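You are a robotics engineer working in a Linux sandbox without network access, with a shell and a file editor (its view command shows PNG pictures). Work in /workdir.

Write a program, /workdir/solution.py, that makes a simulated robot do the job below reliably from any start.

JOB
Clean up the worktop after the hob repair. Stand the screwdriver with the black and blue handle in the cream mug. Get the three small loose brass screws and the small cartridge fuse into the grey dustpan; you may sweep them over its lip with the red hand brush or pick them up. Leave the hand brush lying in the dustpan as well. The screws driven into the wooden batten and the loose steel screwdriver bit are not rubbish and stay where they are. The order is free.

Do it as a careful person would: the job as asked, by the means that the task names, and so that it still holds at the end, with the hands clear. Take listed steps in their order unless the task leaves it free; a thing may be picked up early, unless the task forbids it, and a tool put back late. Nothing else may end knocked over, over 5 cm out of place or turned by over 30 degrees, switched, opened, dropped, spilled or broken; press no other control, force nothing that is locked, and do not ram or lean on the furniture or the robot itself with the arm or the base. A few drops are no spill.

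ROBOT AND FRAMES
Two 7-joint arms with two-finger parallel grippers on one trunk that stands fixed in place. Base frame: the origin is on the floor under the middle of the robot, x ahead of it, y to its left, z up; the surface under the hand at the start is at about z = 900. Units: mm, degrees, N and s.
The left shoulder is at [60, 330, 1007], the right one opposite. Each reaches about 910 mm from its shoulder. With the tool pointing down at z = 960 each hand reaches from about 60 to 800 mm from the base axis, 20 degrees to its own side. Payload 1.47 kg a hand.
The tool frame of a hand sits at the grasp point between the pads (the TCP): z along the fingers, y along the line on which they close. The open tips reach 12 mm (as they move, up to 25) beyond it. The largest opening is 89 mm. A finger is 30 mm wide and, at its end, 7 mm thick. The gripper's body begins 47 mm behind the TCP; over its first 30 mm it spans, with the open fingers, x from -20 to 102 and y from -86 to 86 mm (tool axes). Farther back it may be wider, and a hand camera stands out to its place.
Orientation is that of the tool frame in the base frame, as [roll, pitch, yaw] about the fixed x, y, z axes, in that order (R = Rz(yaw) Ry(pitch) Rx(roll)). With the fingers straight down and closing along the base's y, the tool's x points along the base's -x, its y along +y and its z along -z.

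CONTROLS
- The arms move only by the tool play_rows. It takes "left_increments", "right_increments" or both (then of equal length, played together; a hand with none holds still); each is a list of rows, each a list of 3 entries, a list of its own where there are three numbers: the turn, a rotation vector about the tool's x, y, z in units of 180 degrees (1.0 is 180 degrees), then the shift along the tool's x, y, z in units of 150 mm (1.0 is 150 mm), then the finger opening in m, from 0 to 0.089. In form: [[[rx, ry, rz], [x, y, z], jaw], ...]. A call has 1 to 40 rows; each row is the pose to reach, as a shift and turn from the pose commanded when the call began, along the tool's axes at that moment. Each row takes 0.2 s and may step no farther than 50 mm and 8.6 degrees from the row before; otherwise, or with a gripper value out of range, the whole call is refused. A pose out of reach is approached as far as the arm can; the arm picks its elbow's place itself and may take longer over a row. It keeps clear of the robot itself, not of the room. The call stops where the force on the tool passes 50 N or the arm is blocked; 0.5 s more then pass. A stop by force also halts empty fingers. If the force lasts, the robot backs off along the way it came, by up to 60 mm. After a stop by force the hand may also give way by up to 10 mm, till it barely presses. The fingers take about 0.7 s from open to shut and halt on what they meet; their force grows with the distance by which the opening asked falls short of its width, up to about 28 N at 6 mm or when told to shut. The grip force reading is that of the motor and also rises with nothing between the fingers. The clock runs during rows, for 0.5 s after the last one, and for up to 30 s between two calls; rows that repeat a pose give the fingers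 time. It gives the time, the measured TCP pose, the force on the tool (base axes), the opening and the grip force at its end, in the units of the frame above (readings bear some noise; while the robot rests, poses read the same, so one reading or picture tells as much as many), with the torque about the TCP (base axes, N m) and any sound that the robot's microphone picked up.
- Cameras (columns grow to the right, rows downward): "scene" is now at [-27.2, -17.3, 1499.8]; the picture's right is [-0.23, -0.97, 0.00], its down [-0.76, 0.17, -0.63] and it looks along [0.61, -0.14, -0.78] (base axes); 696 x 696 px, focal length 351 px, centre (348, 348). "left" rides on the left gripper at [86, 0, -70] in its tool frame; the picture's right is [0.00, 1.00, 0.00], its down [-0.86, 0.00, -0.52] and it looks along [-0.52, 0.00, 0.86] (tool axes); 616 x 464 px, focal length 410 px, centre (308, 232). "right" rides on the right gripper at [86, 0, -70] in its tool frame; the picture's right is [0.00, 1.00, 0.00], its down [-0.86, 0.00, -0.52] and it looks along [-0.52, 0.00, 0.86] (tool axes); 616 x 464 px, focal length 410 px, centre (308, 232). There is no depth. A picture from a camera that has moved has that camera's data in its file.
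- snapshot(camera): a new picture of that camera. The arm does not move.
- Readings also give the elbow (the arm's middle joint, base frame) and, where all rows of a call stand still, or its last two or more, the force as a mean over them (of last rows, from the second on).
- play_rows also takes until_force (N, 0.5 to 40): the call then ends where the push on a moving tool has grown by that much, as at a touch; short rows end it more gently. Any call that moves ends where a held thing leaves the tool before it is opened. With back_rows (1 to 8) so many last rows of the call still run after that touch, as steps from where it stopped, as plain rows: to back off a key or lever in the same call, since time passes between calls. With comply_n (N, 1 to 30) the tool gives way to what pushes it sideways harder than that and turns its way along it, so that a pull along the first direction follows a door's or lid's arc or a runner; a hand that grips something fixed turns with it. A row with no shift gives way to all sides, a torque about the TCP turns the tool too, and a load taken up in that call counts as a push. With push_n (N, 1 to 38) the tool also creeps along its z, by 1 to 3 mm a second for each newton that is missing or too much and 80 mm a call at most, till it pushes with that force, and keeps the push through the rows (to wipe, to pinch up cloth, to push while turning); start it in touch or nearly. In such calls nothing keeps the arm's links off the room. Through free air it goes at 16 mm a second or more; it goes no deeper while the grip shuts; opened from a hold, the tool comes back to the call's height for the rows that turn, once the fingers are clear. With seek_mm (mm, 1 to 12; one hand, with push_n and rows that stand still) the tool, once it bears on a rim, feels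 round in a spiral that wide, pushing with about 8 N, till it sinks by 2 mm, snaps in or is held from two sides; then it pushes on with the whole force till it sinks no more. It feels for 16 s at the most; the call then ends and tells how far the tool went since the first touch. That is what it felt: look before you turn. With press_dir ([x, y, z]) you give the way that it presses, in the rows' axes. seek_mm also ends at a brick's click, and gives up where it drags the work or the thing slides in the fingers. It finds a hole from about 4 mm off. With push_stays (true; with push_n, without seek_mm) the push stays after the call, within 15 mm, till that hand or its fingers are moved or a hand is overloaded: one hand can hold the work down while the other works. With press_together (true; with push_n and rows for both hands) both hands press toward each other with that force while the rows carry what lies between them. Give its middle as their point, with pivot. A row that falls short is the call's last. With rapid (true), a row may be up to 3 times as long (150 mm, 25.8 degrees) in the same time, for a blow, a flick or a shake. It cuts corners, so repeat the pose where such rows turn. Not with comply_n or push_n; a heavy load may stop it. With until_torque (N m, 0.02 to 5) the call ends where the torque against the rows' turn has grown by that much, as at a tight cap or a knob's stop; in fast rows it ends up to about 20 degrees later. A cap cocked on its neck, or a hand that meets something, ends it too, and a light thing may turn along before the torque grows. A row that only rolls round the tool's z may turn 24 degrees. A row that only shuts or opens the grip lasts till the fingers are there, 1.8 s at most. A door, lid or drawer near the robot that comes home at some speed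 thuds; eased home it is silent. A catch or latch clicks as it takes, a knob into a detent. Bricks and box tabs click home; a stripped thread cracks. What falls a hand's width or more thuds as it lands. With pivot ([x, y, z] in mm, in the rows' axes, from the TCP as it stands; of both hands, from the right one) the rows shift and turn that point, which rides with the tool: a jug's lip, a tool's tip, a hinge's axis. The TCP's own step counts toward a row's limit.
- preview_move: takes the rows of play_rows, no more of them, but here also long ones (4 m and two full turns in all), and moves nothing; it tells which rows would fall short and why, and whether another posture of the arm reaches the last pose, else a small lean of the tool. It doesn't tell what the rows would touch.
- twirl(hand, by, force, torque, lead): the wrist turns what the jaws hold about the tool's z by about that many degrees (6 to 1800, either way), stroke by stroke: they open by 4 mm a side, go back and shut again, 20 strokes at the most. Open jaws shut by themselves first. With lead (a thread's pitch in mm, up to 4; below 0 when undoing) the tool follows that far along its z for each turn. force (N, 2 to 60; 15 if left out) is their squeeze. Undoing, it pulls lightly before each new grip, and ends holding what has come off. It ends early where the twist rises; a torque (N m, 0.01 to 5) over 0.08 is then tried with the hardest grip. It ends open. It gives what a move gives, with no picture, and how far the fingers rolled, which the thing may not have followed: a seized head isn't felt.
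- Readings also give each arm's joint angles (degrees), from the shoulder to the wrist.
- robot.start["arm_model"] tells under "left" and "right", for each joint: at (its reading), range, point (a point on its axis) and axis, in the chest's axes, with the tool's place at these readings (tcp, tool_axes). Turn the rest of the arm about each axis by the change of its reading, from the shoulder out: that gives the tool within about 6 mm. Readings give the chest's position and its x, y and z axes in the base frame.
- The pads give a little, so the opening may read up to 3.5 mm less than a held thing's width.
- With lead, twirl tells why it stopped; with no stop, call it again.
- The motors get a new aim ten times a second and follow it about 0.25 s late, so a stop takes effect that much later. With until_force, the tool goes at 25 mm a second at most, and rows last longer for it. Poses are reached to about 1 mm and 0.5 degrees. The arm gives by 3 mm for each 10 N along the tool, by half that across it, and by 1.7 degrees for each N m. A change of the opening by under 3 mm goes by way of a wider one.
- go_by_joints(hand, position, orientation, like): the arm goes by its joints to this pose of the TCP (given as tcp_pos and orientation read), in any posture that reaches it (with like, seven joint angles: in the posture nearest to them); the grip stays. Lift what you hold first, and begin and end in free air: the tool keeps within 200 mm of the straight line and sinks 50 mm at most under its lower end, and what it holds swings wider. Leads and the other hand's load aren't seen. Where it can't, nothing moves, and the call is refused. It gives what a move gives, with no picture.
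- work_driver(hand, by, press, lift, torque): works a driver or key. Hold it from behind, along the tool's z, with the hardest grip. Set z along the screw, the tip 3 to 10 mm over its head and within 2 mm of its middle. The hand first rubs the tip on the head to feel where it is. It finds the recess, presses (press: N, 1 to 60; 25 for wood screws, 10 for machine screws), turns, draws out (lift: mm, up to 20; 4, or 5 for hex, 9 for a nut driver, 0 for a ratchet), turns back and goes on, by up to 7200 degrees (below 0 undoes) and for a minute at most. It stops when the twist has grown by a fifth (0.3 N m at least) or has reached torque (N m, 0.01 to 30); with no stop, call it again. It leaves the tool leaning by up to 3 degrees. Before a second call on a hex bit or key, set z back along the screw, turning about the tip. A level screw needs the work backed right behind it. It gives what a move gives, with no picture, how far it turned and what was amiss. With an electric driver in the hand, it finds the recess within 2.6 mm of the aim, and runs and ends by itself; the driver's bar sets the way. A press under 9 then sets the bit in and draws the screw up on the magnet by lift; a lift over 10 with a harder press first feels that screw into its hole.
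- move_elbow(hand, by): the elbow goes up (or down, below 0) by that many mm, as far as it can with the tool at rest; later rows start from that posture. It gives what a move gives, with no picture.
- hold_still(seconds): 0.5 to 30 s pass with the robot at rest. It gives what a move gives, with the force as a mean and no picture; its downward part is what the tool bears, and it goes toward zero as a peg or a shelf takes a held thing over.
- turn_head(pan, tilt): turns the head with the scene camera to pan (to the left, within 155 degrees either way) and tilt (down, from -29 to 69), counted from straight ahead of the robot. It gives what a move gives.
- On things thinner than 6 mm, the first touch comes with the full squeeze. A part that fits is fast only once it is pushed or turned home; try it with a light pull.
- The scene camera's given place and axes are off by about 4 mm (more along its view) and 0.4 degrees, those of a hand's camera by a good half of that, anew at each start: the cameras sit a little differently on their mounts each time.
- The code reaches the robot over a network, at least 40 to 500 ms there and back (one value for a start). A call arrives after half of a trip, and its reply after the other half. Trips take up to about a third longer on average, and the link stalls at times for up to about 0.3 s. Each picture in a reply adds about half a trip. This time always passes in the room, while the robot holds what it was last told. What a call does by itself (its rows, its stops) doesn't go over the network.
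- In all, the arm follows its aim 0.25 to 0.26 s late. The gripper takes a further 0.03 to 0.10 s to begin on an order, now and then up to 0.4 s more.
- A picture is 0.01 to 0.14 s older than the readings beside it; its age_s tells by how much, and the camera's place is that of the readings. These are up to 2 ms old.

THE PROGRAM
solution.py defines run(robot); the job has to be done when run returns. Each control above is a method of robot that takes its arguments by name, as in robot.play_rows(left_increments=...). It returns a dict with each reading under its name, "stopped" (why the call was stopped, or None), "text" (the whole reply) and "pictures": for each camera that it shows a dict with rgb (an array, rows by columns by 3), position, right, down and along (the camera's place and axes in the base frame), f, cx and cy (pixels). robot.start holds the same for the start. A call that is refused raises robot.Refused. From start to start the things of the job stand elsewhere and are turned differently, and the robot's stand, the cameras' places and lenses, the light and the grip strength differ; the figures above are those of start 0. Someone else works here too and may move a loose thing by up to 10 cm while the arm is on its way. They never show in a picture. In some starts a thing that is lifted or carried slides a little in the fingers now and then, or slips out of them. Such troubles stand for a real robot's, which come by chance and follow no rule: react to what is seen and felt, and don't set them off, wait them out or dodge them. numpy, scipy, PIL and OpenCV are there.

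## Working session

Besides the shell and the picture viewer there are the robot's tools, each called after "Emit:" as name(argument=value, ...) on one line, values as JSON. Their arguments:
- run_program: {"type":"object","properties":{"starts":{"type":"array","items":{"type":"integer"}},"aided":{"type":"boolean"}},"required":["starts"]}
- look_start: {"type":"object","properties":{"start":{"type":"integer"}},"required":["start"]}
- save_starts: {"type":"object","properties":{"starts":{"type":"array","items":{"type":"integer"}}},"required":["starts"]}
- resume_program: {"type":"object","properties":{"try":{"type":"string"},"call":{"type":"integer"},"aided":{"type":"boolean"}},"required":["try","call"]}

Start 0 reads:
time_s: 0.0
left_tcp_pos: [379.5, 96.3, 1224.2]
left_orientation: [180.0, 0.0, 180.0]
left_ft_force: [0.1, -0.5, -0.2]
left_wrist_torque: [0.03, 0.02, -0.03]
left_gripper_width: 88.8
left_gripper_force: 0.1
left_joint angles: [36.6, -8.1, -0.4, 82.5, -0.1, 105.6, -143.8]
left_elbow: [71.3, 321.4, 1301.9]
right_tcp_pos: [329.6, -211.1, 1269.9]
right_orientation: [-180.0, 0.0, -180.0]
right_ft_force: [-0.7, -0.3, 0.5]
right_wrist_torque: [-0.02, -0.03, -0.01]
right_gripper_width: 88.6
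right_gripper_force: 0.0
right_joint angles: [83.9, -29.2, -32.7, 84.6, -17.6, 119.4, -134.2]
right_elbow: [79.6, -435.8, 1284.6]
chest position: [0.1, -0.1, 1007.1]
chest axes: [[1.0, 0.0, 0.0], [0.0, 1.0, 0.0], [0.0, 0.0, 1.0]]
head pan, tilt: [-13.0, 51.0]
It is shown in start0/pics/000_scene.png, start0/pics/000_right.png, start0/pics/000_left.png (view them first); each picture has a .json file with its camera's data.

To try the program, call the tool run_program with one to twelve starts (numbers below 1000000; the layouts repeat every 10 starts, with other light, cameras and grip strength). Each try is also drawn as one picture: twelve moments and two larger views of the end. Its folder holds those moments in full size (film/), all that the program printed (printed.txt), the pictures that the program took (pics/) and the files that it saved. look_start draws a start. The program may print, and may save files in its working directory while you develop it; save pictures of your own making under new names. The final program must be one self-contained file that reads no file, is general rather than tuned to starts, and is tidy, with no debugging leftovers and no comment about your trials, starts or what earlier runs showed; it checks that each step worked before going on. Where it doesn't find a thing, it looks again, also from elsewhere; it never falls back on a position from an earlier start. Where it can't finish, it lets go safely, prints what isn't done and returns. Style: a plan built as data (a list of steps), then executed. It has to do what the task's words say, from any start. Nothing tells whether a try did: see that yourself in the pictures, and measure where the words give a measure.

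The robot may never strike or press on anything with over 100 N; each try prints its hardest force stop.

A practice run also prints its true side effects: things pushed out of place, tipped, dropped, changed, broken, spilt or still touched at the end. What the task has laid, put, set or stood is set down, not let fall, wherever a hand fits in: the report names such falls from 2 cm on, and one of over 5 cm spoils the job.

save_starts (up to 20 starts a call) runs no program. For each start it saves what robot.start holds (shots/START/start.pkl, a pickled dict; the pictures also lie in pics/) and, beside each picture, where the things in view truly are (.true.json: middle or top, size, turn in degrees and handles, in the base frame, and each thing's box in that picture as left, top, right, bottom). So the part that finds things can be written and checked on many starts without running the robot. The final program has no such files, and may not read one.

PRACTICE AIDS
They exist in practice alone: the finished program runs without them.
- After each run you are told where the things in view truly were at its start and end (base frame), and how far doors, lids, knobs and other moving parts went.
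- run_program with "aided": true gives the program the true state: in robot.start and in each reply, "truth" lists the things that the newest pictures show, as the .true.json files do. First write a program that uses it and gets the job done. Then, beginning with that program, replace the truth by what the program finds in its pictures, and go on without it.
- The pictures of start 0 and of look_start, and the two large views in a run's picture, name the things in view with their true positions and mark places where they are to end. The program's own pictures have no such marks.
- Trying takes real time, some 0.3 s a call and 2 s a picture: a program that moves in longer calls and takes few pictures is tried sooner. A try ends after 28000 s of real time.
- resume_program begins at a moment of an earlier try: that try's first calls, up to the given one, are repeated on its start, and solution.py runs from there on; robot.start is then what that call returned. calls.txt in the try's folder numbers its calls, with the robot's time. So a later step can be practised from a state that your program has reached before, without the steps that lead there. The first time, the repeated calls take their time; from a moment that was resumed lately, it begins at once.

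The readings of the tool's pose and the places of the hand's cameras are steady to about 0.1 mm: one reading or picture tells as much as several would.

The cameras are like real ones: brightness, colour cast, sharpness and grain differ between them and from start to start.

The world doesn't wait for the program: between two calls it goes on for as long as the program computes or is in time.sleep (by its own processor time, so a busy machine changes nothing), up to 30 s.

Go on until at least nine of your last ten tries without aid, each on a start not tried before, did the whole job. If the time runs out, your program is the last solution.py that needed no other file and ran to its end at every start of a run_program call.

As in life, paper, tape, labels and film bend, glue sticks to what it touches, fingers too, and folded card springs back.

```bash
cd /workdir && ls -laR . | head -50 && cat start0/pics/*.json; nproc; free -g; python3 -c "import numpy, scipy, cv2, PIL; print(numpy.__version__, scipy.__version__, cv2.__version__, PIL.__version__)"; python3 --version; pip list 2>/dev/null
```

```text
.:
total 16
drwxr-xr-x  4 agent agent 4096 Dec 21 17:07 .
drwxr-xr-x 22 root  root  4096 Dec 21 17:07 ..
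drwxr-xr-x  2 agent agent 4096 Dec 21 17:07 pics
drwxr-xr-x  3 agent agent 4096 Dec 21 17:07 start0

./pics:
total 8
drwxr-xr-x 2 agent agent 4096 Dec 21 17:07 .
drwxr-xr-x 4 agent agent 4096 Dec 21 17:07 ..

./start0:
total 12
drwxr-xr-x 3 agent agent 4096 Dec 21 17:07 .
drwxr-xr-x 4 agent agent 4096 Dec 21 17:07 ..
drwxr-xr-x 2 agent agent 4096 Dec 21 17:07 pics

./start0/pics:
total 1444
drwxr-xr-x 2 agent agent   4096 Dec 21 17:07 .
drwxr-xr-x 3 agent agent   4096 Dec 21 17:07 ..
-rw-r--r-- 1 agent agent    193 Jan  1  1970 000_left.json
-rw-r--r-- 1 agent agent 368929 Jan  1  1970 000_left.png
-rw-r--r-- 1 agent agent    191 Jan  1  1970 000_right.json
-rw-r--r-- 1 agent agent 356302 Jan  1  1970 000_right.png
-rw-r--r-- 1 agent agent    196 Jan  1  1970 000_scene.json
-rw-r--r-- 1 agent agent 727690 Jan  1  1970 000_scene.png
{"position": [293.9, 95.8, 1294.6], "right": [-0.0001, 1.0, -0.0001], "down": [0.8569, 0.0002, 0.5154], "along": [0.5154, -0.0001, -0.8569], "f": 410.0, "cx": 308.0, "cy": 232.0, "age_s": 0.04}{"position": [245.5, -211.8, 1340.7], "right": [-0.0002, 1.0, 0.0001], "down": [0.8569, 0.0, 0.5154], "along": [0.5154, 0.0002, -0.8569], "f": 410.0, "cx": 308.0, "cy": 232.0, "age_s": 0.021}{"position": [-27.2, -17.3, 1499.8], "right": [-0.2251, -0.9743, 0.0], "down": [-0.7573, 0.175, -0.6293], "along": [0.6131, -0.1416, -0.7772], "f": 350.9, "cx": 348.0, "cy": 348.0, "age_s": 0.024}2
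               total        used        free      shared  buff/cache   available
Mem:               3           0           3           0           0           3
Swap:              0           0           0
2.3.5 1.16.1 4.12.0 12.3.0
Python 3.13.15
```

View /workdir/start0/pics/000_scene.png

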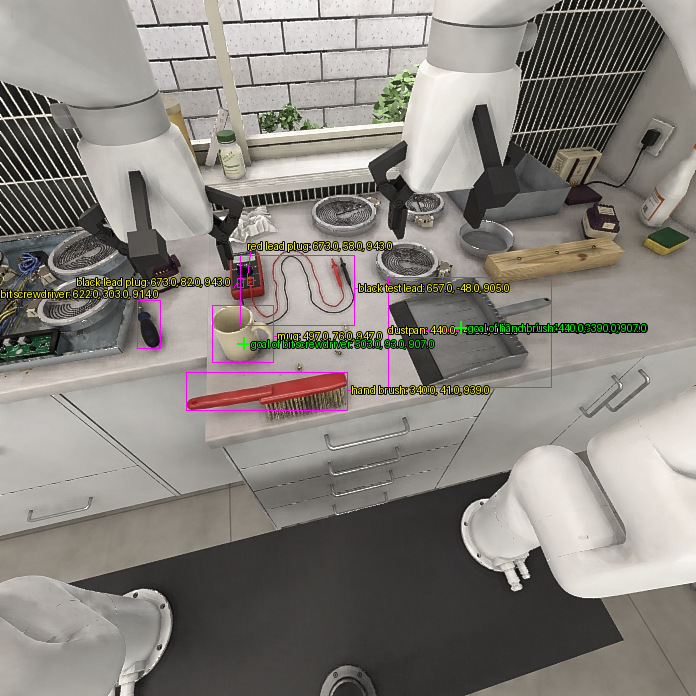

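View /workdir/start0/pics/000_right.png

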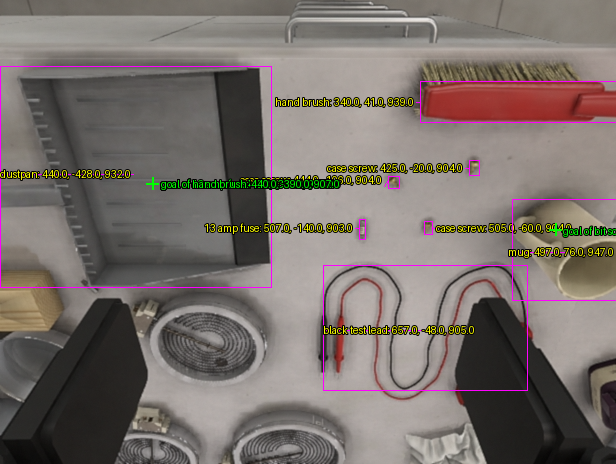

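View /workdir/start0/pics/000_left.png

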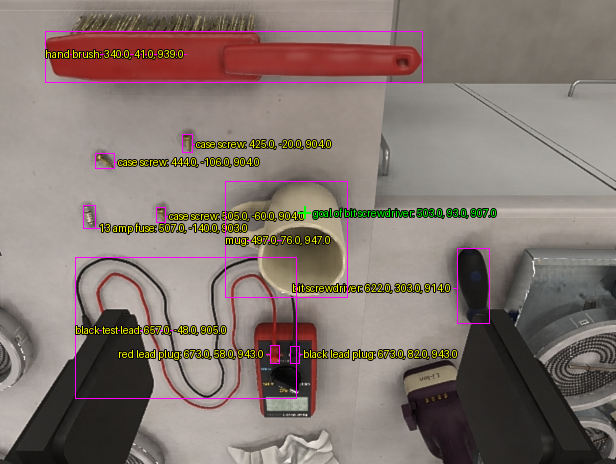

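Emit:
save_starts(starts=[0,1,2,3,4,5,6,7,8,9,10,11,12,13,14,15,16,17,18,19])

```text
shots/0: start.pkl, pics/000_scene.true.json, pics/000_right.true.json, pics/000_left.true.json
shots/1: start.pkl, pics/000_scene.true.json, pics/000_right.true.json, pics/000_left.true.json
shots/2: start.pkl, pics/000_scene.true.json, pics/000_right.true.json, pics/000_left.true.json
shots/3: start.pkl, pics/000_scene.true.json, pics/000_right.true.json, pics/000_left.true.json
shots/4: start.pkl, pics/000_scene.true.json, pics/000_right.true.json, pics/000_left.true.json
shots/5: start.pkl, pics/000_scene.true.json, pics/000_right.true.json, pics/000_left.true.json
shots/6: start.pkl, pics/000_scene.true.json, pics/000_right.true.json, pics/000_left.true.json
shots/7: start.pkl, pics/000_scene.true.json, pics/000_right.true.json, pics/000_left.true.json
shots/8: start.pkl, pics/000_scene.true.json, pics/000_right.true.json, pics/000_left.true.json
shots/9: start.pkl, pics/000_scene.true.json, pics/000_right.true.json, pics/000_left.true.json
shots/10: start.pkl, pics/000_scene.true.json, pics/000_right.true.json, pics/000_left.true.json
shots/11: start.pkl, pics/000_scene.true.json, pics/000_right.true.json, pics/000_left.true.json
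shots/12: start.pkl, pics/000_scene.true.json, pics/000_right.true.json, pics/000_left.true.json
shots/13: start.pkl, pics/000_scene.true.json, pics/000_right.true.json, pics/000_left.true.json
shots/14: start.pkl, pics/000_scene.true.json, pics/000_right.true.json, pics/000_left.true.json
shots/15: start.pkl, pics/000_scene.true.json, pics/000_right.true.json, pics/000_left.true.json
shots/16: start.pkl, pics/000_scene.true.json, pics/000_right.true.json, pics/000_left.true.json
shots/17: start.pkl, pics/000_scene.true.json, pics/000_right.true.json, pics/000_left.true.json
shots/18: start.pkl, pics/000_scene.true.json, pics/000_right.true.json, pics/000_left.true.json
shots/19: start.pkl, pics/000_scene.true.json, pics/000_right.true.json, pics/000_left.true.json
```

```bash
cd /workdir && ls shots/0 shots/0/pics && cat shots/0/pics/000_scene.true.json && echo && cat shots/0/pics/000_right.true.json && python3 -c "
import pickle
s=pickle.load(open('shots/0/start.pkl','rb'))
for k,v in s.items():
    if k=='pictures':
        for c,p in v.items(): print(c,{a:(b if a!='rgb' else b.shape) for a,b in p.items()})
    else: print(repr(k),repr(v))
"
```

```text
shots/0:
pics
start.pkl

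shots/0/pics:
000_left.json
000_left.png
000_left.true.json
000_right.json
000_right.png
000_right.true.json
000_scene.json
000_scene.png
000_scene.true.json
{"time_s": 0.0, "things": [{"name": "bit screwdriver", "centre": [622.0, 303.0, 914.0], "size": [33.0, 33.0, 166.0], "yaw": 108.0, "tilt": 92, "foot_top_z": [891.0, 938.0], "box": [137, 300, 160, 348]}, {"name": "mug", "top": [503.0, 93.0, 907.0], "size": [51.0, 51.0], "yaw": -109.0}, {"name": "case screw", "centre": [444.0, -106.0, 904.0], "size": [10.0, 10.0, 17.0], "yaw": -50.0, "tilt": 78, "foot_top_z": [897.0, 910.0]}, {"name": "dustpan", "centre": [440.0, -428.0, 932.0], "size": [343.0, 245.0, 64.0], "yaw": 90.0, "tilt": 0, "foot_top_z": [900.0, 964.0], "handles": [[440.0, -547.0, 949.0]], "box": [388, 277, 551, 387]}, {"name": "case screw", "centre": [505.0, -60.0, 904.0], "size": [10.0, 10.0, 17.0], "yaw": -90.0, "tilt": 78, "foot_top_z": [897.0, 910.0]}, {"name": "case screw", "centre": [425.0, -20.0, 904.0], "size": [10.0, 10.0, 17.0], "yaw": -90.0, "tilt": 78, "foot_top_z": [897.0, 910.0]}, {"name": "13 amp fuse", "centre": [507.0, -140.0, 903.0], "size": [6.0, 6.0, 25.0], "yaw": -90.0, "tilt": 90, "foot_top_z": [899.0, 907.0]}, {"name": "hand brush", "centre": [340.0, 41.0, 939.0], "size": [284.0, 36.0, 78.0], "yaw": -90.0, "tilt": 0, "foot_top_z": [900.0, 978.0], "handles": [[340.0, 126.0, 963.0]], "box": [186, 372, 347, 410]}, {"name": "mug", "centre": [497.0, 76.0, 947.0], "size": [116.0, 78.0, 95.0], "yaw": -109.0, "tilt": 0, "foot_top_z": [900.0, 995.0], "handles": [[480.0, 25.0, 955.0]], "box": [212, 305, 273, 362]}, {"name": "black lead plug", "centre": [673.0, 82.0, 943.0], "size": [10.0, 18.0, 18.0], "yaw": -90.0, "tilt": 0, "foot_top_z": [934.0, 952.0], "box": [237, 278, 243, 287]}, {"name": "red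 lead plug", "centre": [673.0, 58.0, 943.0], "size": [10.0, 18.0, 18.0], "yaw": -90.0, "tilt": 0, "foot_top_z": [934.0, 952.0], "box": [247, 277, 253, 285]}, {"name": "black test lead", "centre": [657.0, -48.0, 905.0], "corners": [[811.0, -50.0, 902.0], [660.0, 82.0, 944.0], [564.0, 38.0, 902.0], [615.0, -183.0, 902.0]], "top_z": 944.0, "box": [240, 255, 354, 325]}]}
{"time_s": 0.0, "things": [{"name": "bit screwdriver", "centre": [622.0, 303.0, 914.0], "size": [33.0, 33.0, 166.0], "yaw": 108.0, "tilt": 92, "foot_top_z": [891.0, 938.0]}, {"name": "mug", "top": [503.0, 93.0, 907.0], "size": [51.0, 51.0], "yaw": -109.0}, {"name": "case screw", "centre": [444.0, -106.0, 904.0], "size": [10.0, 10.0, 17.0], "yaw": -50.0, "tilt": 78, "foot_top_z": [897.0, 910.0], "box": [388, 176, 399, 188]}, {"name": "dustpan", "centre": [440.0, -428.0, 932.0], "size": [343.0, 245.0, 64.0], "yaw": 90.0, "tilt": 0, "foot_top_z": [900.0, 964.0], "handles": [[440.0, -547.0, 949.0]], "box": [0, 66, 271, 287]}, {"name": "case screw", "centre": [505.0, -60.0, 904.0], "size": [10.0, 10.0, 17.0], "yaw": -90.0, "tilt": 78, "foot_top_z": [897.0, 910.0], "box": [424, 221, 432, 234]}, {"name": "case screw", "centre": [425.0, -20.0, 904.0], "size": [10.0, 10.0, 17.0], "yaw": -90.0, "tilt": 78, "foot_top_z": [897.0, 910.0], "box": [469, 160, 479, 175]}, {"name": "13 amp fuse", "centre": [507.0, -140.0, 903.0], "size": [6.0, 6.0, 25.0], "yaw": -90.0, "tilt": 90, "foot_top_z": [899.0, 907.0], "box": [359, 219, 365, 239]}, {"name": "hand brush", "centre": [340.0, 41.0, 939.0], "size": [284.0, 36.0, 78.0], "yaw": -90.0, "tilt": 0, "foot_top_z": [900.0, 978.0], "handles": [[340.0, 126.0, 963.0]], "box": [420, 81, 616, 122]}, {"name": "mug", "centre": [497.0, 76.0, 947.0], "size": [116.0, 78.0, 95.0], "yaw": -109.0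, "tilt": 0, "foot_top_z": [900.0, 995.0], "handles": [[480.0, 25.0, 955.0]], "box": [512, 199, 616, 300]}, {"name": "black lead plug", "centre": [673.0, 82.0, 943.0], "size": [10.0, 18.0, 18.0], "yaw": -90.0, "tilt": 0, "foot_top_z": [934.0, 952.0]}, {"name": "red lead plug", "centre": [673.0, 58.0, 943.0], "size": [10.0, 18.0, 18.0], "yaw": -90.0, "tilt": 0, "foot_top_z": [934.0, 952.0]}, {"name": "black test lead", "centre": [657.0, -48.0, 905.0], "corners": [[811.0, -50.0, 902.0], [660.0, 82.0, 944.0], [564.0, 38.0, 902.0], [615.0, -183.0, 902.0]], "top_z": 944.0, "box": [323, 265, 527, 390]}]}'stopped' None
'text' 'time_s: 0.0\nleft_tcp_pos: [379.5, 96.3, 1224.2]\nleft_orientation: [180.0, 0.0, 180.0]\nleft_ft_force: [0.1, -0.5, -0.2]\nleft_wrist_torque: [0.03, 0.02, -0.03]\nleft_gripper_width: 88.8\nleft_gripper_force: 0.1\nleft_joint angles: [36.6, -8.1, -0.4, 82.5, -0.1, 105.6, -143.8]\nleft_elbow: [71.3, 321.4, 1301.9]\nright_tcp_pos: [329.6, -211.1, 1269.9]\nright_orientation: [-180.0, 0.0, -180.0]\nright_ft_force: [-0.7, -0.3, 0.5]\nright_wrist_torque: [-0.02, -0.03, -0.01]\nright_gripper_width: 88.6\nright_gripper_force: 0.0\nright_joint angles: [83.9, -29.2, -32.7, 84.6, -17.6, 119.4, -134.2]\nright_elbow: [79.6, -435.8, 1284.6]\nchest position: [0.1, -0.1, 1007.1]\nchest axes: [[1.0, 0.0, 0.0], [0.0, 1.0, 0.0], [0.0, 0.0, 1.0]]\nhead pan, tilt: [-13.0, 51.0]'
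'time_s' 0.0
'left_tcp_pos' [379.5, 96.3, 1224.2]
'left_orientation' [180.0, 0.0, 180.0]
'left_ft_force' [0.1, -0.5, -0.2]
'left_wrist_torque' [0.03, 0.02, -0.03]
'left_gripper_width' 88.8
'left_gripper_force' 0.1
'left_joint angles' [36.6, -8.1, -0.4, 82.5, -0.1, 105.6, -143.8]
'left_elbow' [71.3, 321.4, 1301.9]
'right_tcp_pos' [329.6, -211.1, 1269.9]
'right_orientation' [-180.0, 0.0, -180.0]
'right_ft_force' [-0.7, -0.3, 0.5]
'right_wrist_torque' [-0.02, -0.03, -0.01]
'right_gripper_width' 88.6
'right_gripper_force' 0.0
'right_joint angles' [83.9, -29.2, -32.7, 84.6, -17.6, 119.4, -134.2]
'right_elbow' [79.6, -435.8, 1284.6]
'chest position' [0.1, -0.1, 1007.1]
'chest axes' [[1.0, 0.0, 0.0], [0.0, 1.0, 0.0], [0.0, 0.0, 1.0]]
'head pan, tilt' [-13.0, 51.0]
scene {'position': array([ -27.2,  -17.3, 1499.8]), 'right': array([-0.2251, -0.9743,  0.    ]), 'down': array([-0.7573,  0.175 , -0.6293]), 'along': array([ 0.6131, -0.1416, -0.7772]), 'f': 350.9, 'cx': 348.0, 'cy': 348.0, 'age_s': 0.024, 'rgb': (696, 696, 3)}
right {'position': array([ 245.5, -211.8, 1340.7]), 'right': array([-2.e-04,  1.e+00,  1.e-04]), 'down': array([0.8569, 0.    , 0.5154]), 'along': array([ 5.154e-01,  2.000e-04, -8.569e-01]), 'f': 410.0, 'cx': 308.0, 'cy': 232.0, 'age_s': 0.021, 'rgb': (464, 616, 3)}
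left {'position': array([ 293.9,   95.8, 1294.6]), 'right': array([-1.e-04,  1.e+00, -1.e-04]), 'down': array([8.569e-01, 2.000e-04, 5.154e-01]), 'along': array([ 5.154e-01, -1.000e-04, -8.569e-01]), 'f': 410.0, 'cx': 308.0, 'cy': 232.0, 'age_s': 0.04, 'rgb': (464, 616, 3)}
'arm_model' {'left': {'at': [36.63, -8.09, -0.38, 82.54, -0.06, 105.55, -143.76], 'range': [[-175.0, 175.0], [-116.0, 118.0], [-175.0, 175.0], [-3.0, 181.0], [-175.0, 175.0], [-95.0, 178.0], [-175.0, 175.0]], 'point': [[60.0, 330.0, 0.0], [60.0, 330.0, 0.0], [26.9, 354.6, 290.1], [68.8, 323.9, 297.5], [318.3, 141.2, 464.0], [318.3, 141.2, 464.0], [379.6, 96.3, 367.0]], 'axis': [[0.0, 0.0, -1.0], [0.5967, 0.8025, 0.0], [0.1129, -0.084, -0.9901], [0.5913, 0.8064, -0.0009], [-0.7771, 0.5695, -0.2681], [0.5911, 0.8066, 0.0], [0.0, 0.0, 1.0]], 'slides': [False, False, False, False, False, False, False], 'tcp': [379.6, 96.3, 217.2], 'tool_axes': [[-1.0, 0.0, 0.0], [0.0, 1.0, 0.0], [0.0, 0.0, -1.0]]}, 'right': {'at': [83.94, -29.22, -32.74, 84.6, -17.64, 119.4, -134.23], 'range': [[-175.0, 175.0], [-116.0, 118.0], [-175.0, 175.0], [-3.0, 181.0], [-175.0, 175.0], [-95.0, 178.0], [-175.0, 175.0]], 'point': [[60.0, -330.0, 0.0], [60.0, -330.0, 0.0], [44.9, -472.2, 255.7], [77.2, -436.9, 277.3], [276.9, -265.5, 509.7], [276.9, -265.5, 509.7], [329.9, -211.0, 412.7]], 'axis': [[0.0, 0.0, 1.0], [-0.9944, 0.1056, 0.0], [-0.0516, -0.4854, 0.8728], [-0.7866, 0.5582, 0.264], [0.6077, 0.6243, 0.4909], [-0.7165, 0.6976, 0.0], [0.0, 0.0, -1.0]], 'slides': [False, False, False, False, False, False, False], 'tcp': [329.9, -211.0, 262.9], 'tool_axes': [[-1.0, 0.0, 0.0], [0.0, 1.0, 0.0], [0.0, 0.0, -1.0]]}}
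```

```bash
cd /workdir && mkdir -p dev && python3 -c "
import pickle, json, numpy as np
from PIL import Image
for s in range(20):
    st=pickle.load(open(f'shots/{s}/start.pkl','rb'))
    print('---',s, st['left_tcp_pos'],st['left_orientation'],st['right_tcp_pos'],st['right_orientation'],st['chest position'],st['head pan, tilt'], st['pictures']['scene']['position'],st['pictures']['scene']['f'],st['pictures']['left']['f'],st['pictures']['right']['f'])
    print('   ',st['left_joint angles'],st['right_joint angles'])
    t=json.load(open(f'shots/{s}/pics/000_scene.true.json'))
    if s<11:
      for th in t['things']:
        if 'lead' in th['name'] and 'plug' in th['name']: continue
        print('    ',th['name'],th.get('centre',th.get('top')),th.get('size'),th.get('yaw'),th.get('tilt'),th.get('handles',''))
for g in range(0,10,4):
    ims=[pickle.load(open(f'shots/{s}/start.pkl','rb'))['pictures']['scene']['rgb'] for s in range(g,g+4)]
    Image.fromarray(np.vstack([np.hstack(ims[:2]),np.hstack(ims[2:])])).save(f'dev/scenes{g}.png')
"
```

```text
--- 0 [379.5, 96.3, 1224.2] [180.0, 0.0, 180.0] [329.6, -211.1, 1269.9] [-180.0, 0.0, -180.0] [0.1, -0.1, 1007.1] [-13.0, 51.0] [ -27.2  -17.3 1499.8] 350.9 410.0 410.0
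    [36.6, -8.1, -0.4, 82.5, -0.1, 105.6, -143.8] [83.9, -29.2, -32.7, 84.6, -17.6, 119.4, -134.2]
     bit screwdriver [622.0, 303.0, 914.0] [33.0, 33.0, 166.0] 108.0 92 
     mug [503.0, 93.0, 907.0] [51.0, 51.0] -109.0 None 
     case screw [444.0, -106.0, 904.0] [10.0, 10.0, 17.0] -50.0 78 
     dustpan [440.0, -428.0, 932.0] [343.0, 245.0, 64.0] 90.0 0 [[440.0, -547.0, 949.0]]
     case screw [505.0, -60.0, 904.0] [10.0, 10.0, 17.0] -90.0 78 
     case screw [425.0, -20.0, 904.0] [10.0, 10.0, 17.0] -90.0 78 
     13 amp fuse [507.0, -140.0, 903.0] [6.0, 6.0, 25.0] -90.0 90 
     hand brush [340.0, 41.0, 939.0] [284.0, 36.0, 78.0] -90.0 0 [[340.0, 126.0, 963.0]]
     mug [497.0, 76.0, 947.0] [116.0, 78.0, 95.0] -109.0 0 [[480.0, 25.0, 955.0]]
     black test lead [657.0, -48.0, 905.0] None None None 
--- 1 [364.4, 142.8, 1230.2] [-180.0, 0.0, -180.0] [366.9, -136.6, 1216.3] [180.0, 0.0, 180.0] [0.2, -0.2, 1006.9] [-12.6, 58.1] [ -34.2  -15.1 1490.7] 345.9 410.0 410.0
    [48.1, -15.3, -12.4, 88.0, -3.4, 106.9, -144.9] [62.9, -16.9, -22.9, 90.7, -6.7, 104.8, -140.9]
     bit screwdriver [622.0, 303.0, 914.0] [33.0, 33.0, 166.0] 108.0 92 
     case screw [444.0, -106.0, 904.0] [10.0, 10.0, 17.0] -50.0 78 
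     dustpan [440.0, -428.0, 932.0] [343.0, 245.0, 64.0] 90.0 0 [[440.0, -547.0, 949.0]]
     case screw [505.0, -60.0, 904.0] [10.0, 10.0, 17.0] -90.0 78 
     case screw [425.0, -20.0, 904.0] [10.0, 10.0, 17.0] -90.0 78 
     13 amp fuse [507.0, -140.0, 903.0] [6.0, 6.0, 25.0] -90.0 90 
     hand brush [362.0, 61.0, 939.0] [284.0, 36.0, 78.0] 86.0 0 [[356.0, -23.0, 963.0]]
     mug [487.0, 131.0, 947.0] [116.0, 78.0, 95.0] 17.0 0 [[538.0, 147.0, 955.0]]
     black test lead [657.0, -48.0, 905.0] None None None 
--- 2 [302.7, 104.6, 1254.3] [180.0, -0.1, 180.0] [363.1, -146.0, 1203.1] [180.0, 0.0, 180.0] [0.1, 0.1, 1007.1] [-10.9, 55.8] [ -31.3  -13.7 1493.6] 267.3 410.0 410.0
    [41.0, -16.8, 1.3, 85.1, 0.5, 111.7, -137.6] [65.6, -20.3, -24.7, 95.5, -8.6, 103.0, -139.7]
     bit screwdriver [572.0, 353.0, 914.0] [33.0, 33.0, 166.0] 108.0 92 
     case screw [394.0, -57.0, 904.0] [10.0, 10.0, 17.0] -50.0 78 
     dustpan [390.0, -378.0, 932.0] [343.0, 245.0, 64.0] 90.0 0 [[390.0, -497.0, 949.0]]
     case screw [455.0, -10.0, 904.0] [10.0, 10.0, 17.0] -90.0 78 
     case screw [375.0, 30.0, 904.0] [10.0, 10.0, 17.0] -90.0 78 
     13 amp fuse [457.0, -90.0, 903.0] [6.0, 6.0, 25.0] -90.0 90 
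     hand brush [311.0, -29.0, 939.0] [284.0, 36.0, 78.0] -98.0 0 [[323.0, 55.0, 963.0]]
     mug [460.0, 166.0, 947.0] [116.0, 78.0, 95.0] -104.0 0 [[447.0, 113.0, 955.0]]
     black test lead [607.0, 2.0, 905.0] None None None 
     black test probe [667.0, -134.0, 907.0] [16.0, 14.0, 130.0] -90.0 88 
     red test probe [667.0, -110.0, 907.0] [16.0, 14.0, 130.0] -90.0 88 
     scorched heating element [631.0, -315.0, 914.0] [200.0, 165.0, 29.0] -120.0 0 
     red test lead [642.0, 2.0, 905.0] None None None 
--- 3 [373.3, 118.2, 1223.9] [180.0, 0.0, -180.0] [304.3, -100.4, 1283.3] [180.0, 0.0, 180.0] [-0.1, -0.1, 1007.0] [-8.0, 51.3] [ -26.2  -10.7 1499.3] 264.4 410.0 410.0
    [45.1, -11.7, -8.9, 86.1, -1.9, 105.5, -144.2] [39.4, -12.1, 2.9, 74.9, 0.6, 117.2, -137.4]
     bit screwdriver [672.0, 353.0, 914.0] [33.0, 33.0, 166.0] 108.0 92 
     case screw [494.0, -57.0, 904.0] [10.0, 10.0, 17.0] -50.0 78 
     dustpan [490.0, -378.0, 932.0] [343.0, 245.0, 64.0] 90.0 0 [[490.0, -497.0, 949.0]]
     case screw [555.0, -10.0, 904.0] [10.0, 10.0, 17.0] -90.0 78 
     case screw [475.0, 30.0, 904.0] [10.0, 10.0, 17.0] -90.0 78 
     13 amp fuse [557.0, -90.0, 903.0] [6.0, 6.0, 25.0] -90.0 90 
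     hand brush [390.0, 91.0, 939.0] [284.0, 36.0, 78.0] -90.0 0 [[390.0, 175.0, 963.0]]
     mug [490.0, 111.0, 947.0] [116.0, 78.0, 95.0] 85.0 0 [[495.0, 164.0, 955.0]]
--- 4 [309.7, 82.1, 1277.4] [180.0, 0.0, -180.0] [346.7, -182.0, 1239.4] [179.9, 0.1, 180.0] [0.1, -0.0, 1006.9] [-14.7, 49.0] [ -25.9  -20.  1502.5] 326.5 410.0 410.0
    [39.0, -9.9, 4.6, 73.9, 0.9, 115.9, -136.1] [71.8, -24.5, -28.2, 90.5, -12.2, 110.8, -138.7]
     bit screwdriver [622.0, 303.0, 914.0] [33.0, 33.0, 166.0] 108.0 92 
     mug [437.0, 111.0, 907.0] [51.0, 51.0] -49.0 None 
     case screw [444.0, -107.0, 904.0] [10.0, 10.0, 17.0] -50.0 78 
     dustpan [440.0, -428.0, 932.0] [343.0, 245.0, 64.0] 90.0 0 [[440.0, -547.0, 949.0]]
     case screw [505.0, -60.0, 904.0] [10.0, 10.0, 17.0] -90.0 78 
     case screw [425.0, -20.0, 904.0] [10.0, 10.0, 17.0] -90.0 78 
     13 amp fuse [507.0, -140.0, 903.0] [6.0, 6.0, 25.0] -90.0 90 
     hand brush [340.0, 41.0, 939.0] [284.0, 36.0, 78.0] -90.0 0 [[340.0, 125.0, 963.0]]
     mug [449.0, 97.0, 947.0] [116.0, 78.0, 95.0] -49.0 0 [[484.0, 57.0, 955.0]]
--- 5 [313.6, 66.0, 1279.1] [180.0, 0.0, 180.0] [316.0, -231.2, 1244.5] [-180.0, 0.0, -180.0] [0.1, 0.0, 1007.0] [-16.0, 58.9] [ -36.2  -18.8 1489.7] 298.0 410.0 410.0
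    [38.2, -6.8, 6.8, 70.3, 0.9, 116.4, -134.7] [68.5, -33.2, -24.6, 94.9, -14.6, 115.0, -138.8]
     bit screwdriver [672.0, 253.0, 914.0] [33.0, 33.0, 166.0] 108.0 92 
     case screw [494.0, -157.0, 904.0] [10.0, 10.0, 17.0] -50.0 78 
     dustpan [490.0, -478.0, 932.0] [343.0, 245.0, 64.0] 90.0 0 [[490.0, -597.0, 949.0]]
     case screw [555.0, -110.0, 904.0] [10.0, 10.0, 17.0] -90.0 78 
     case screw [475.0, -70.0, 904.0] [10.0, 10.0, 17.0] -90.0 78 
     13 amp fuse [557.0, -190.0, 903.0] [6.0, 6.0, 25.0] -90.0 90 
     hand brush [379.0, 18.0, 939.0] [284.0, 36.0, 78.0] -82.0 0 [[367.0, 102.0, 963.0]]
     mug [538.0, 39.0, 947.0] [116.0, 78.0, 95.0] -141.0 0 [[497.0, 5.0, 955.0]]
--- 6 [314.4, 61.7, 1255.4] [-180.0, 0.0, 180.0] [316.2, -230.7, 1252.0] [180.0, 0.0, 180.0] [0.3, -0.0, 1007.2] [-15.9, 49.8] [ -27.   -21.3 1501.4] 304.5 410.0 410.0
    [43.9, -9.5, 2.1, 78.1, 0.4, 111.4, -133.9] [68.6, -32.1, -24.8, 92.8, -14.3, 116.1, -139.2]
     bit screwdriver [622.0, 253.0, 914.0] [33.0, 33.0, 166.0] 108.0 92 
     mug [461.0, 78.0, 907.0] [51.0, 51.0] -102.0 None 
     case screw [444.0, -157.0, 904.0] [10.0, 10.0, 17.0] -50.0 78 
     dustpan [440.0, -478.0, 932.0] [343.0, 245.0, 64.0] 90.0 0 [[440.0, -597.0, 949.0]]
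     case screw [505.0, -110.0, 904.0] [10.0, 10.0, 17.0] -90.0 78 
     case screw [425.0, -70.0, 904.0] [10.0, 10.0, 17.0] -90.0 78 
     13 amp fuse [507.0, -190.0, 903.0] [6.0, 6.0, 25.0] -90.0 90 
     hand brush [344.0, -30.0, 939.0] [284.0, 36.0, 78.0] -80.0 0 [[329.0, 53.0, 963.0]]
     mug [457.0, 60.0, 947.0] [116.0, 78.0, 95.0] -102.0 0 [[446.0, 8.0, 955.0]]
--- 7 [379.5, 96.5, 1181.3] [180.0, 0.0, -180.0] [328.6, -213.0, 1241.7] [179.9, 0.0, -180.0] [0.0, -0.1, 1007.0] [-14.4, 52.6] [ -29.2  -18.8 1497.7] 293.7 410.0 410.0
    [43.7, -12.0, -6.3, 94.0, -1.3, 97.9, -142.6] [74.8, -31.3, -28.3, 93.5, -15.6, 113.9, -136.4]
     bit screwdriver [622.0, 303.0, 914.0] [33.0, 33.0, 166.0] 108.0 92 
     mug [550.0, 133.0, 907.0] [51.0, 51.0] 176.0 None 
     case screw [444.0, -107.0, 904.0] [10.0, 10.0, 17.0] -50.0 78 
     dustpan [440.0, -428.0, 932.0] [343.0, 245.0, 64.0] 90.0 0 [[440.0, -547.0, 949.0]]
     case screw [505.0, -60.0, 904.0] [10.0, 10.0, 17.0] -90.0 78 
     case screw [425.0, -20.0, 904.0] [10.0, 10.0, 17.0] -90.0 78 
     13 amp fuse [507.0, -140.0, 903.0] [6.0, 6.0, 25.0] -90.0 90 
     hand brush [334.0, -36.0, 939.0] [284.0, 36.0, 78.0] -95.0 0 [[342.0, 49.0, 963.0]]
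     mug [532.0, 134.0, 947.0] [116.0, 78.0, 95.0] 176.0 0 [[479.0, 138.0, 955.0]]
     black test lead [657.0, -48.0, 905.0] None None None 
     meter dial [728.0, 70.0, 939.0] None None None 
     red test lead [692.0, -48.0, 905.0] None None None 
     multimeter [740.0, 70.0, 919.0] [79.0, 160.0, 39.0] -90.0 0 
--- 8 [471.8, 641.3, 1154.8] [180.0, 0.0, 180.0] [350.1, -175.3, 1182.1] [-179.9, 0.1, 180.0] [-0.0, 0.0, 1006.9] [-13.8, 58.3] [ -34.8  -16.5 1490.5] 339.4 410.0 410.0
    [-27.4, 11.6, -11.8, 71.8, 2.4, 96.8, 141.4] [68.0, -28.4, -26.1, 104.2, -12.4, 101.4, -137.8]
     bit screwdriver [622.0, 303.0, 914.0] [33.0, 33.0, 166.0] 108.0 92 
     mug [490.0, 71.0, 907.0] [51.0, 51.0] 112.0 None 
     case screw [444.0, -106.0, 904.0] [10.0, 10.0, 17.0] -50.0 78 
     dustpan [440.0, -428.0, 932.0] [343.0, 245.0, 64.0] 90.0 0 [[440.0, -547.0, 949.0]]
     case screw [505.0, -60.0, 904.0] [10.0, 10.0, 17.0] -90.0 78 
     case screw [425.0, -20.0, 904.0] [10.0, 10.0, 17.0] -90.0 78 
     13 amp fuse [507.0, -140.0, 903.0] [6.0, 6.0, 25.0] -90.0 90 
     hand brush [373.0, -2.0, 939.0] [284.0, 36.0, 78.0] -92.0 0 [[377.0, 82.0, 963.0]]
     front right outer spade [713.0, 566.0, 937.0] [16.0, 4.0, 6.0] 80.0 4 
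     large heating element [713.0, 748.0, 933.0] [234.0, 200.0, 29.0] -53.0 5 
     front right black wire [735.0, 592.0, 930.0] None None None 
     front right inner spade [737.0, 559.0, 936.0] [16.0, 4.0, 6.0] 80.0 4 
     front right black wire [748.0, 588.0, 933.0] None None None 
     front left black wire [762.0, 626.0, 926.0] None None None 
     small heating element [705.0, 465.0, 934.0] [200.0, 165.0, 29.0] 80.0 4 
     front left inner spade [771.0, 647.0, 932.0] [16.0, 4.0, 6.0] -53.0 4 
--- 9 [356.5, 599.0, 1204.8] [180.0, 0.0, -180.0] [362.8, -147.6, 1189.2] [-180.0, 0.0, 180.0] [0.0, 0.0, 1007.2] [-10.4, 48.2] [ -23.8  -14.3 1503.7] 297.7 410.0 410.0
    [-33.4, -9.2, -7.6, 87.0, -1.2, 102.0, 138.9] [65.3, -21.8, -24.5, 99.1, -9.0, 100.8, -139.3]
     bit screwdriver [672.0, 353.0, 914.0] [33.0, 33.0, 166.0] 108.0 92 
     mug [527.0, 104.0, 907.0] [51.0, 51.0] 143.0 None 
     case screw [494.0, -57.0, 904.0] [10.0, 10.0, 17.0] -50.0 78 
     dustpan [490.0, -378.0, 932.0] [343.0, 245.0, 64.0] 90.0 0 [[490.0, -497.0, 949.0]]
     case screw [555.0, -10.0, 904.0] [10.0, 10.0, 17.0] -90.0 78 
     case screw [475.0, 30.0, 904.0] [10.0, 10.0, 17.0] -90.0 78 
     13 amp fuse [557.0, -90.0, 903.0] [6.0, 6.0, 25.0] -90.0 90 
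     hand brush [397.0, 2.0, 939.0] [284.0, 36.0, 78.0] -92.0 0 [[399.0, 86.0, 963.0]]
     mug [513.0, 115.0, 947.0] [116.0, 78.0, 95.0] 143.0 0 [[470.0, 147.0, 955.0]]
--- 10 [307.1, 91.0, 1276.7] [180.0, 0.0, 180.0] [340.1, -194.0, 1198.7] [180.0, 0.0, 180.0] [0.1, 0.2, 1007.3] [-14.6, 44.8] [ -22.3  -20.7 1508.5] 282.1 410.0 410.0
    [39.7, -11.5, 3.3, 75.6, 0.7, 115.8, -136.7] [68.3, -30.7, -25.9, 102.5, -13.4, 105.2, -137.9]
     bit screwdriver [622.0, 303.0, 914.0] [33.0, 33.0, 166.0] 108.0 92 
     mug [503.0, 93.0, 907.0] [51.0, 51.0] -109.0 None 
     case screw [444.0, -106.0, 904.0] [10.0, 10.0, 17.0] -50.0 78 
     dustpan [440.0, -428.0, 932.0] [343.0, 245.0, 64.0] 90.0 0 [[440.0, -547.0, 949.0]]
     case screw [505.0, -60.0, 904.0] [10.0, 10.0, 17.0] -90.0 78 
     case screw [425.0, -20.0, 904.0] [10.0, 10.0, 17.0] -90.0 78 
     13 amp fuse [507.0, -140.0, 903.0] [6.0, 6.0, 25.0] -90.0 90 
     hand brush [340.0, 41.0, 939.0] [284.0, 36.0, 78.0] -90.0 0 [[340.0, 126.0, 963.0]]
     mug [497.0, 76.0, 947.0] [116.0, 78.0, 95.0] -109.0 0 [[480.0, 25.0, 955.0]]
--- 11 [376.6, 107.6, 1209.3] [-180.0, 0.0, -180.0] [355.2, -164.6, 1214.5] [-180.0, 0.0, -180.0] [0.1, 0.2, 1007.0] [-13.7, 56.8] [ -33.1  -16.9 1492.4] 312.4 410.0 410.0
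    [45.4, -11.5, -8.5, 88.5, -1.7, 102.8, -143.3] [68.2, -23.1, -26.3, 95.0, -10.5, 105.8, -139.2]
--- 12 [351.0, 173.8, 1205.2] [180.0, 0.0, 180.0] [305.7, -96.0, 1269.7] [180.0, 0.0, -180.0] [-0.1, 0.2, 1007.1] [-9.4, 44.4] [ -20.5  -13.5 1509.1] 261.9 410.0 410.0
    [58.5, -24.2, -20.3, 98.6, -8.4, 104.1, -142.2] [38.9, -13.4, 3.5, 78.9, 0.9, 114.4, -137.3]
--- 13 [351.4, 604.7, 1192.8] [-180.0, 0.0, 180.0] [297.9, -117.6, 1270.2] [-180.0, 0.0, 180.0] [-0.1, 0.1, 1007.1] [-8.1, 48.7] [ -23.7  -11.1 1502.9] 357.9 410.0 410.0
    [-31.5, -10.3, -10.0, 90.2, -1.8, 99.9, 138.3] [44.3, -16.9, -1.7, 82.0, -0.6, 114.9, -137.6]
--- 14 [359.0, 156.8, 1192.4] [180.0, 0.0, 180.0] [351.3, -173.2, 1189.7] [-180.0, 0.0, -180.0] [0.1, 0.2, 1006.9] [-13.5, 57.2] [ -33.5  -16.4 1491.8] 331.5 410.0 410.0
    [69.7, -24.0, -27.3, 99.4, -11.0, 102.1, -137.9] [67.9, -27.3, -26.1, 102.2, -11.9, 102.4, -138.2]
--- 15 [394.0, 551.1, 1154.6] [-180.0, 0.0, -180.0] [321.4, -223.4, 1279.4] [179.9, 0.1, -180.0] [-0.0, -0.1, 1007.3] [-16.3, 54.7] [ -31.8  -20.5 1495. ] 298.1 410.0 410.0
    [-70.4, -15.1, 30.1, 99.2, 7.5, 93.8, 139.4] [73.9, -27.8, -27.9, 83.7, -14.7, 120.3, -138.8]
--- 16 [312.2, 72.5, 1274.0] [180.0, 0.0, 180.0] [325.4, -217.8, 1257.9] [-180.0, 0.0, 180.0] [0.1, -0.1, 1006.9] [-18.6, 55.8] [ -33.8  -22.9 1493.6] 347.3 410.0 410.0
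    [43.9, -8.7, 1.4, 73.5, 0.2, 115.2, -134.7] [69.4, -28.8, -25.8, 89.6, -13.5, 116.0, -139.6]
--- 17 [380.7, 91.6, 1219.0] [-180.0, 0.0, -180.0] [340.5, -193.2, 1195.8] [180.0, 0.0, 180.0] [0.1, 0.1, 1007.0] [-13.2, 59.5] [ -35.9  -15.4 1489.1] 317.6 410.0 410.0
    [32.6, -7.9, 3.5, 83.3, 0.5, 104.6, -143.8] [68.2, -30.8, -25.9, 103.1, -13.4, 104.7, -137.9]
--- 18 [377.1, 106.0, 1197.1] [-180.0, 0.0, -180.0] [359.9, -154.2, 1215.2] [-180.0, 0.0, 180.0] [0.1, 0.2, 1007.0] [-13.3, 50.2] [ -26.4  -17.9 1500.9] 291.3 410.0 410.0
    [47.4, -12.3, -9.9, 91.5, -2.1, 100.7, -142.7] [65.5, -20.6, -24.7, 93.4, -8.8, 105.3, -140.2]
--- 19 [289.7, 136.7, 1279.5] [180.0, 0.0, -180.0] [356.3, -162.6, 1224.6] [180.0, 0.0, -180.0] [-0.1, 0.3, 1007.0] [-10.8, 41.5] [ -18.6  -15.9 1513.3] 339.6 410.0 410.0
    [50.4, -19.1, -6.6, 81.8, -2.4, 117.2, -137.0] [67.3, -21.5, -25.9, 92.0, -9.7, 107.3, -139.9]
```

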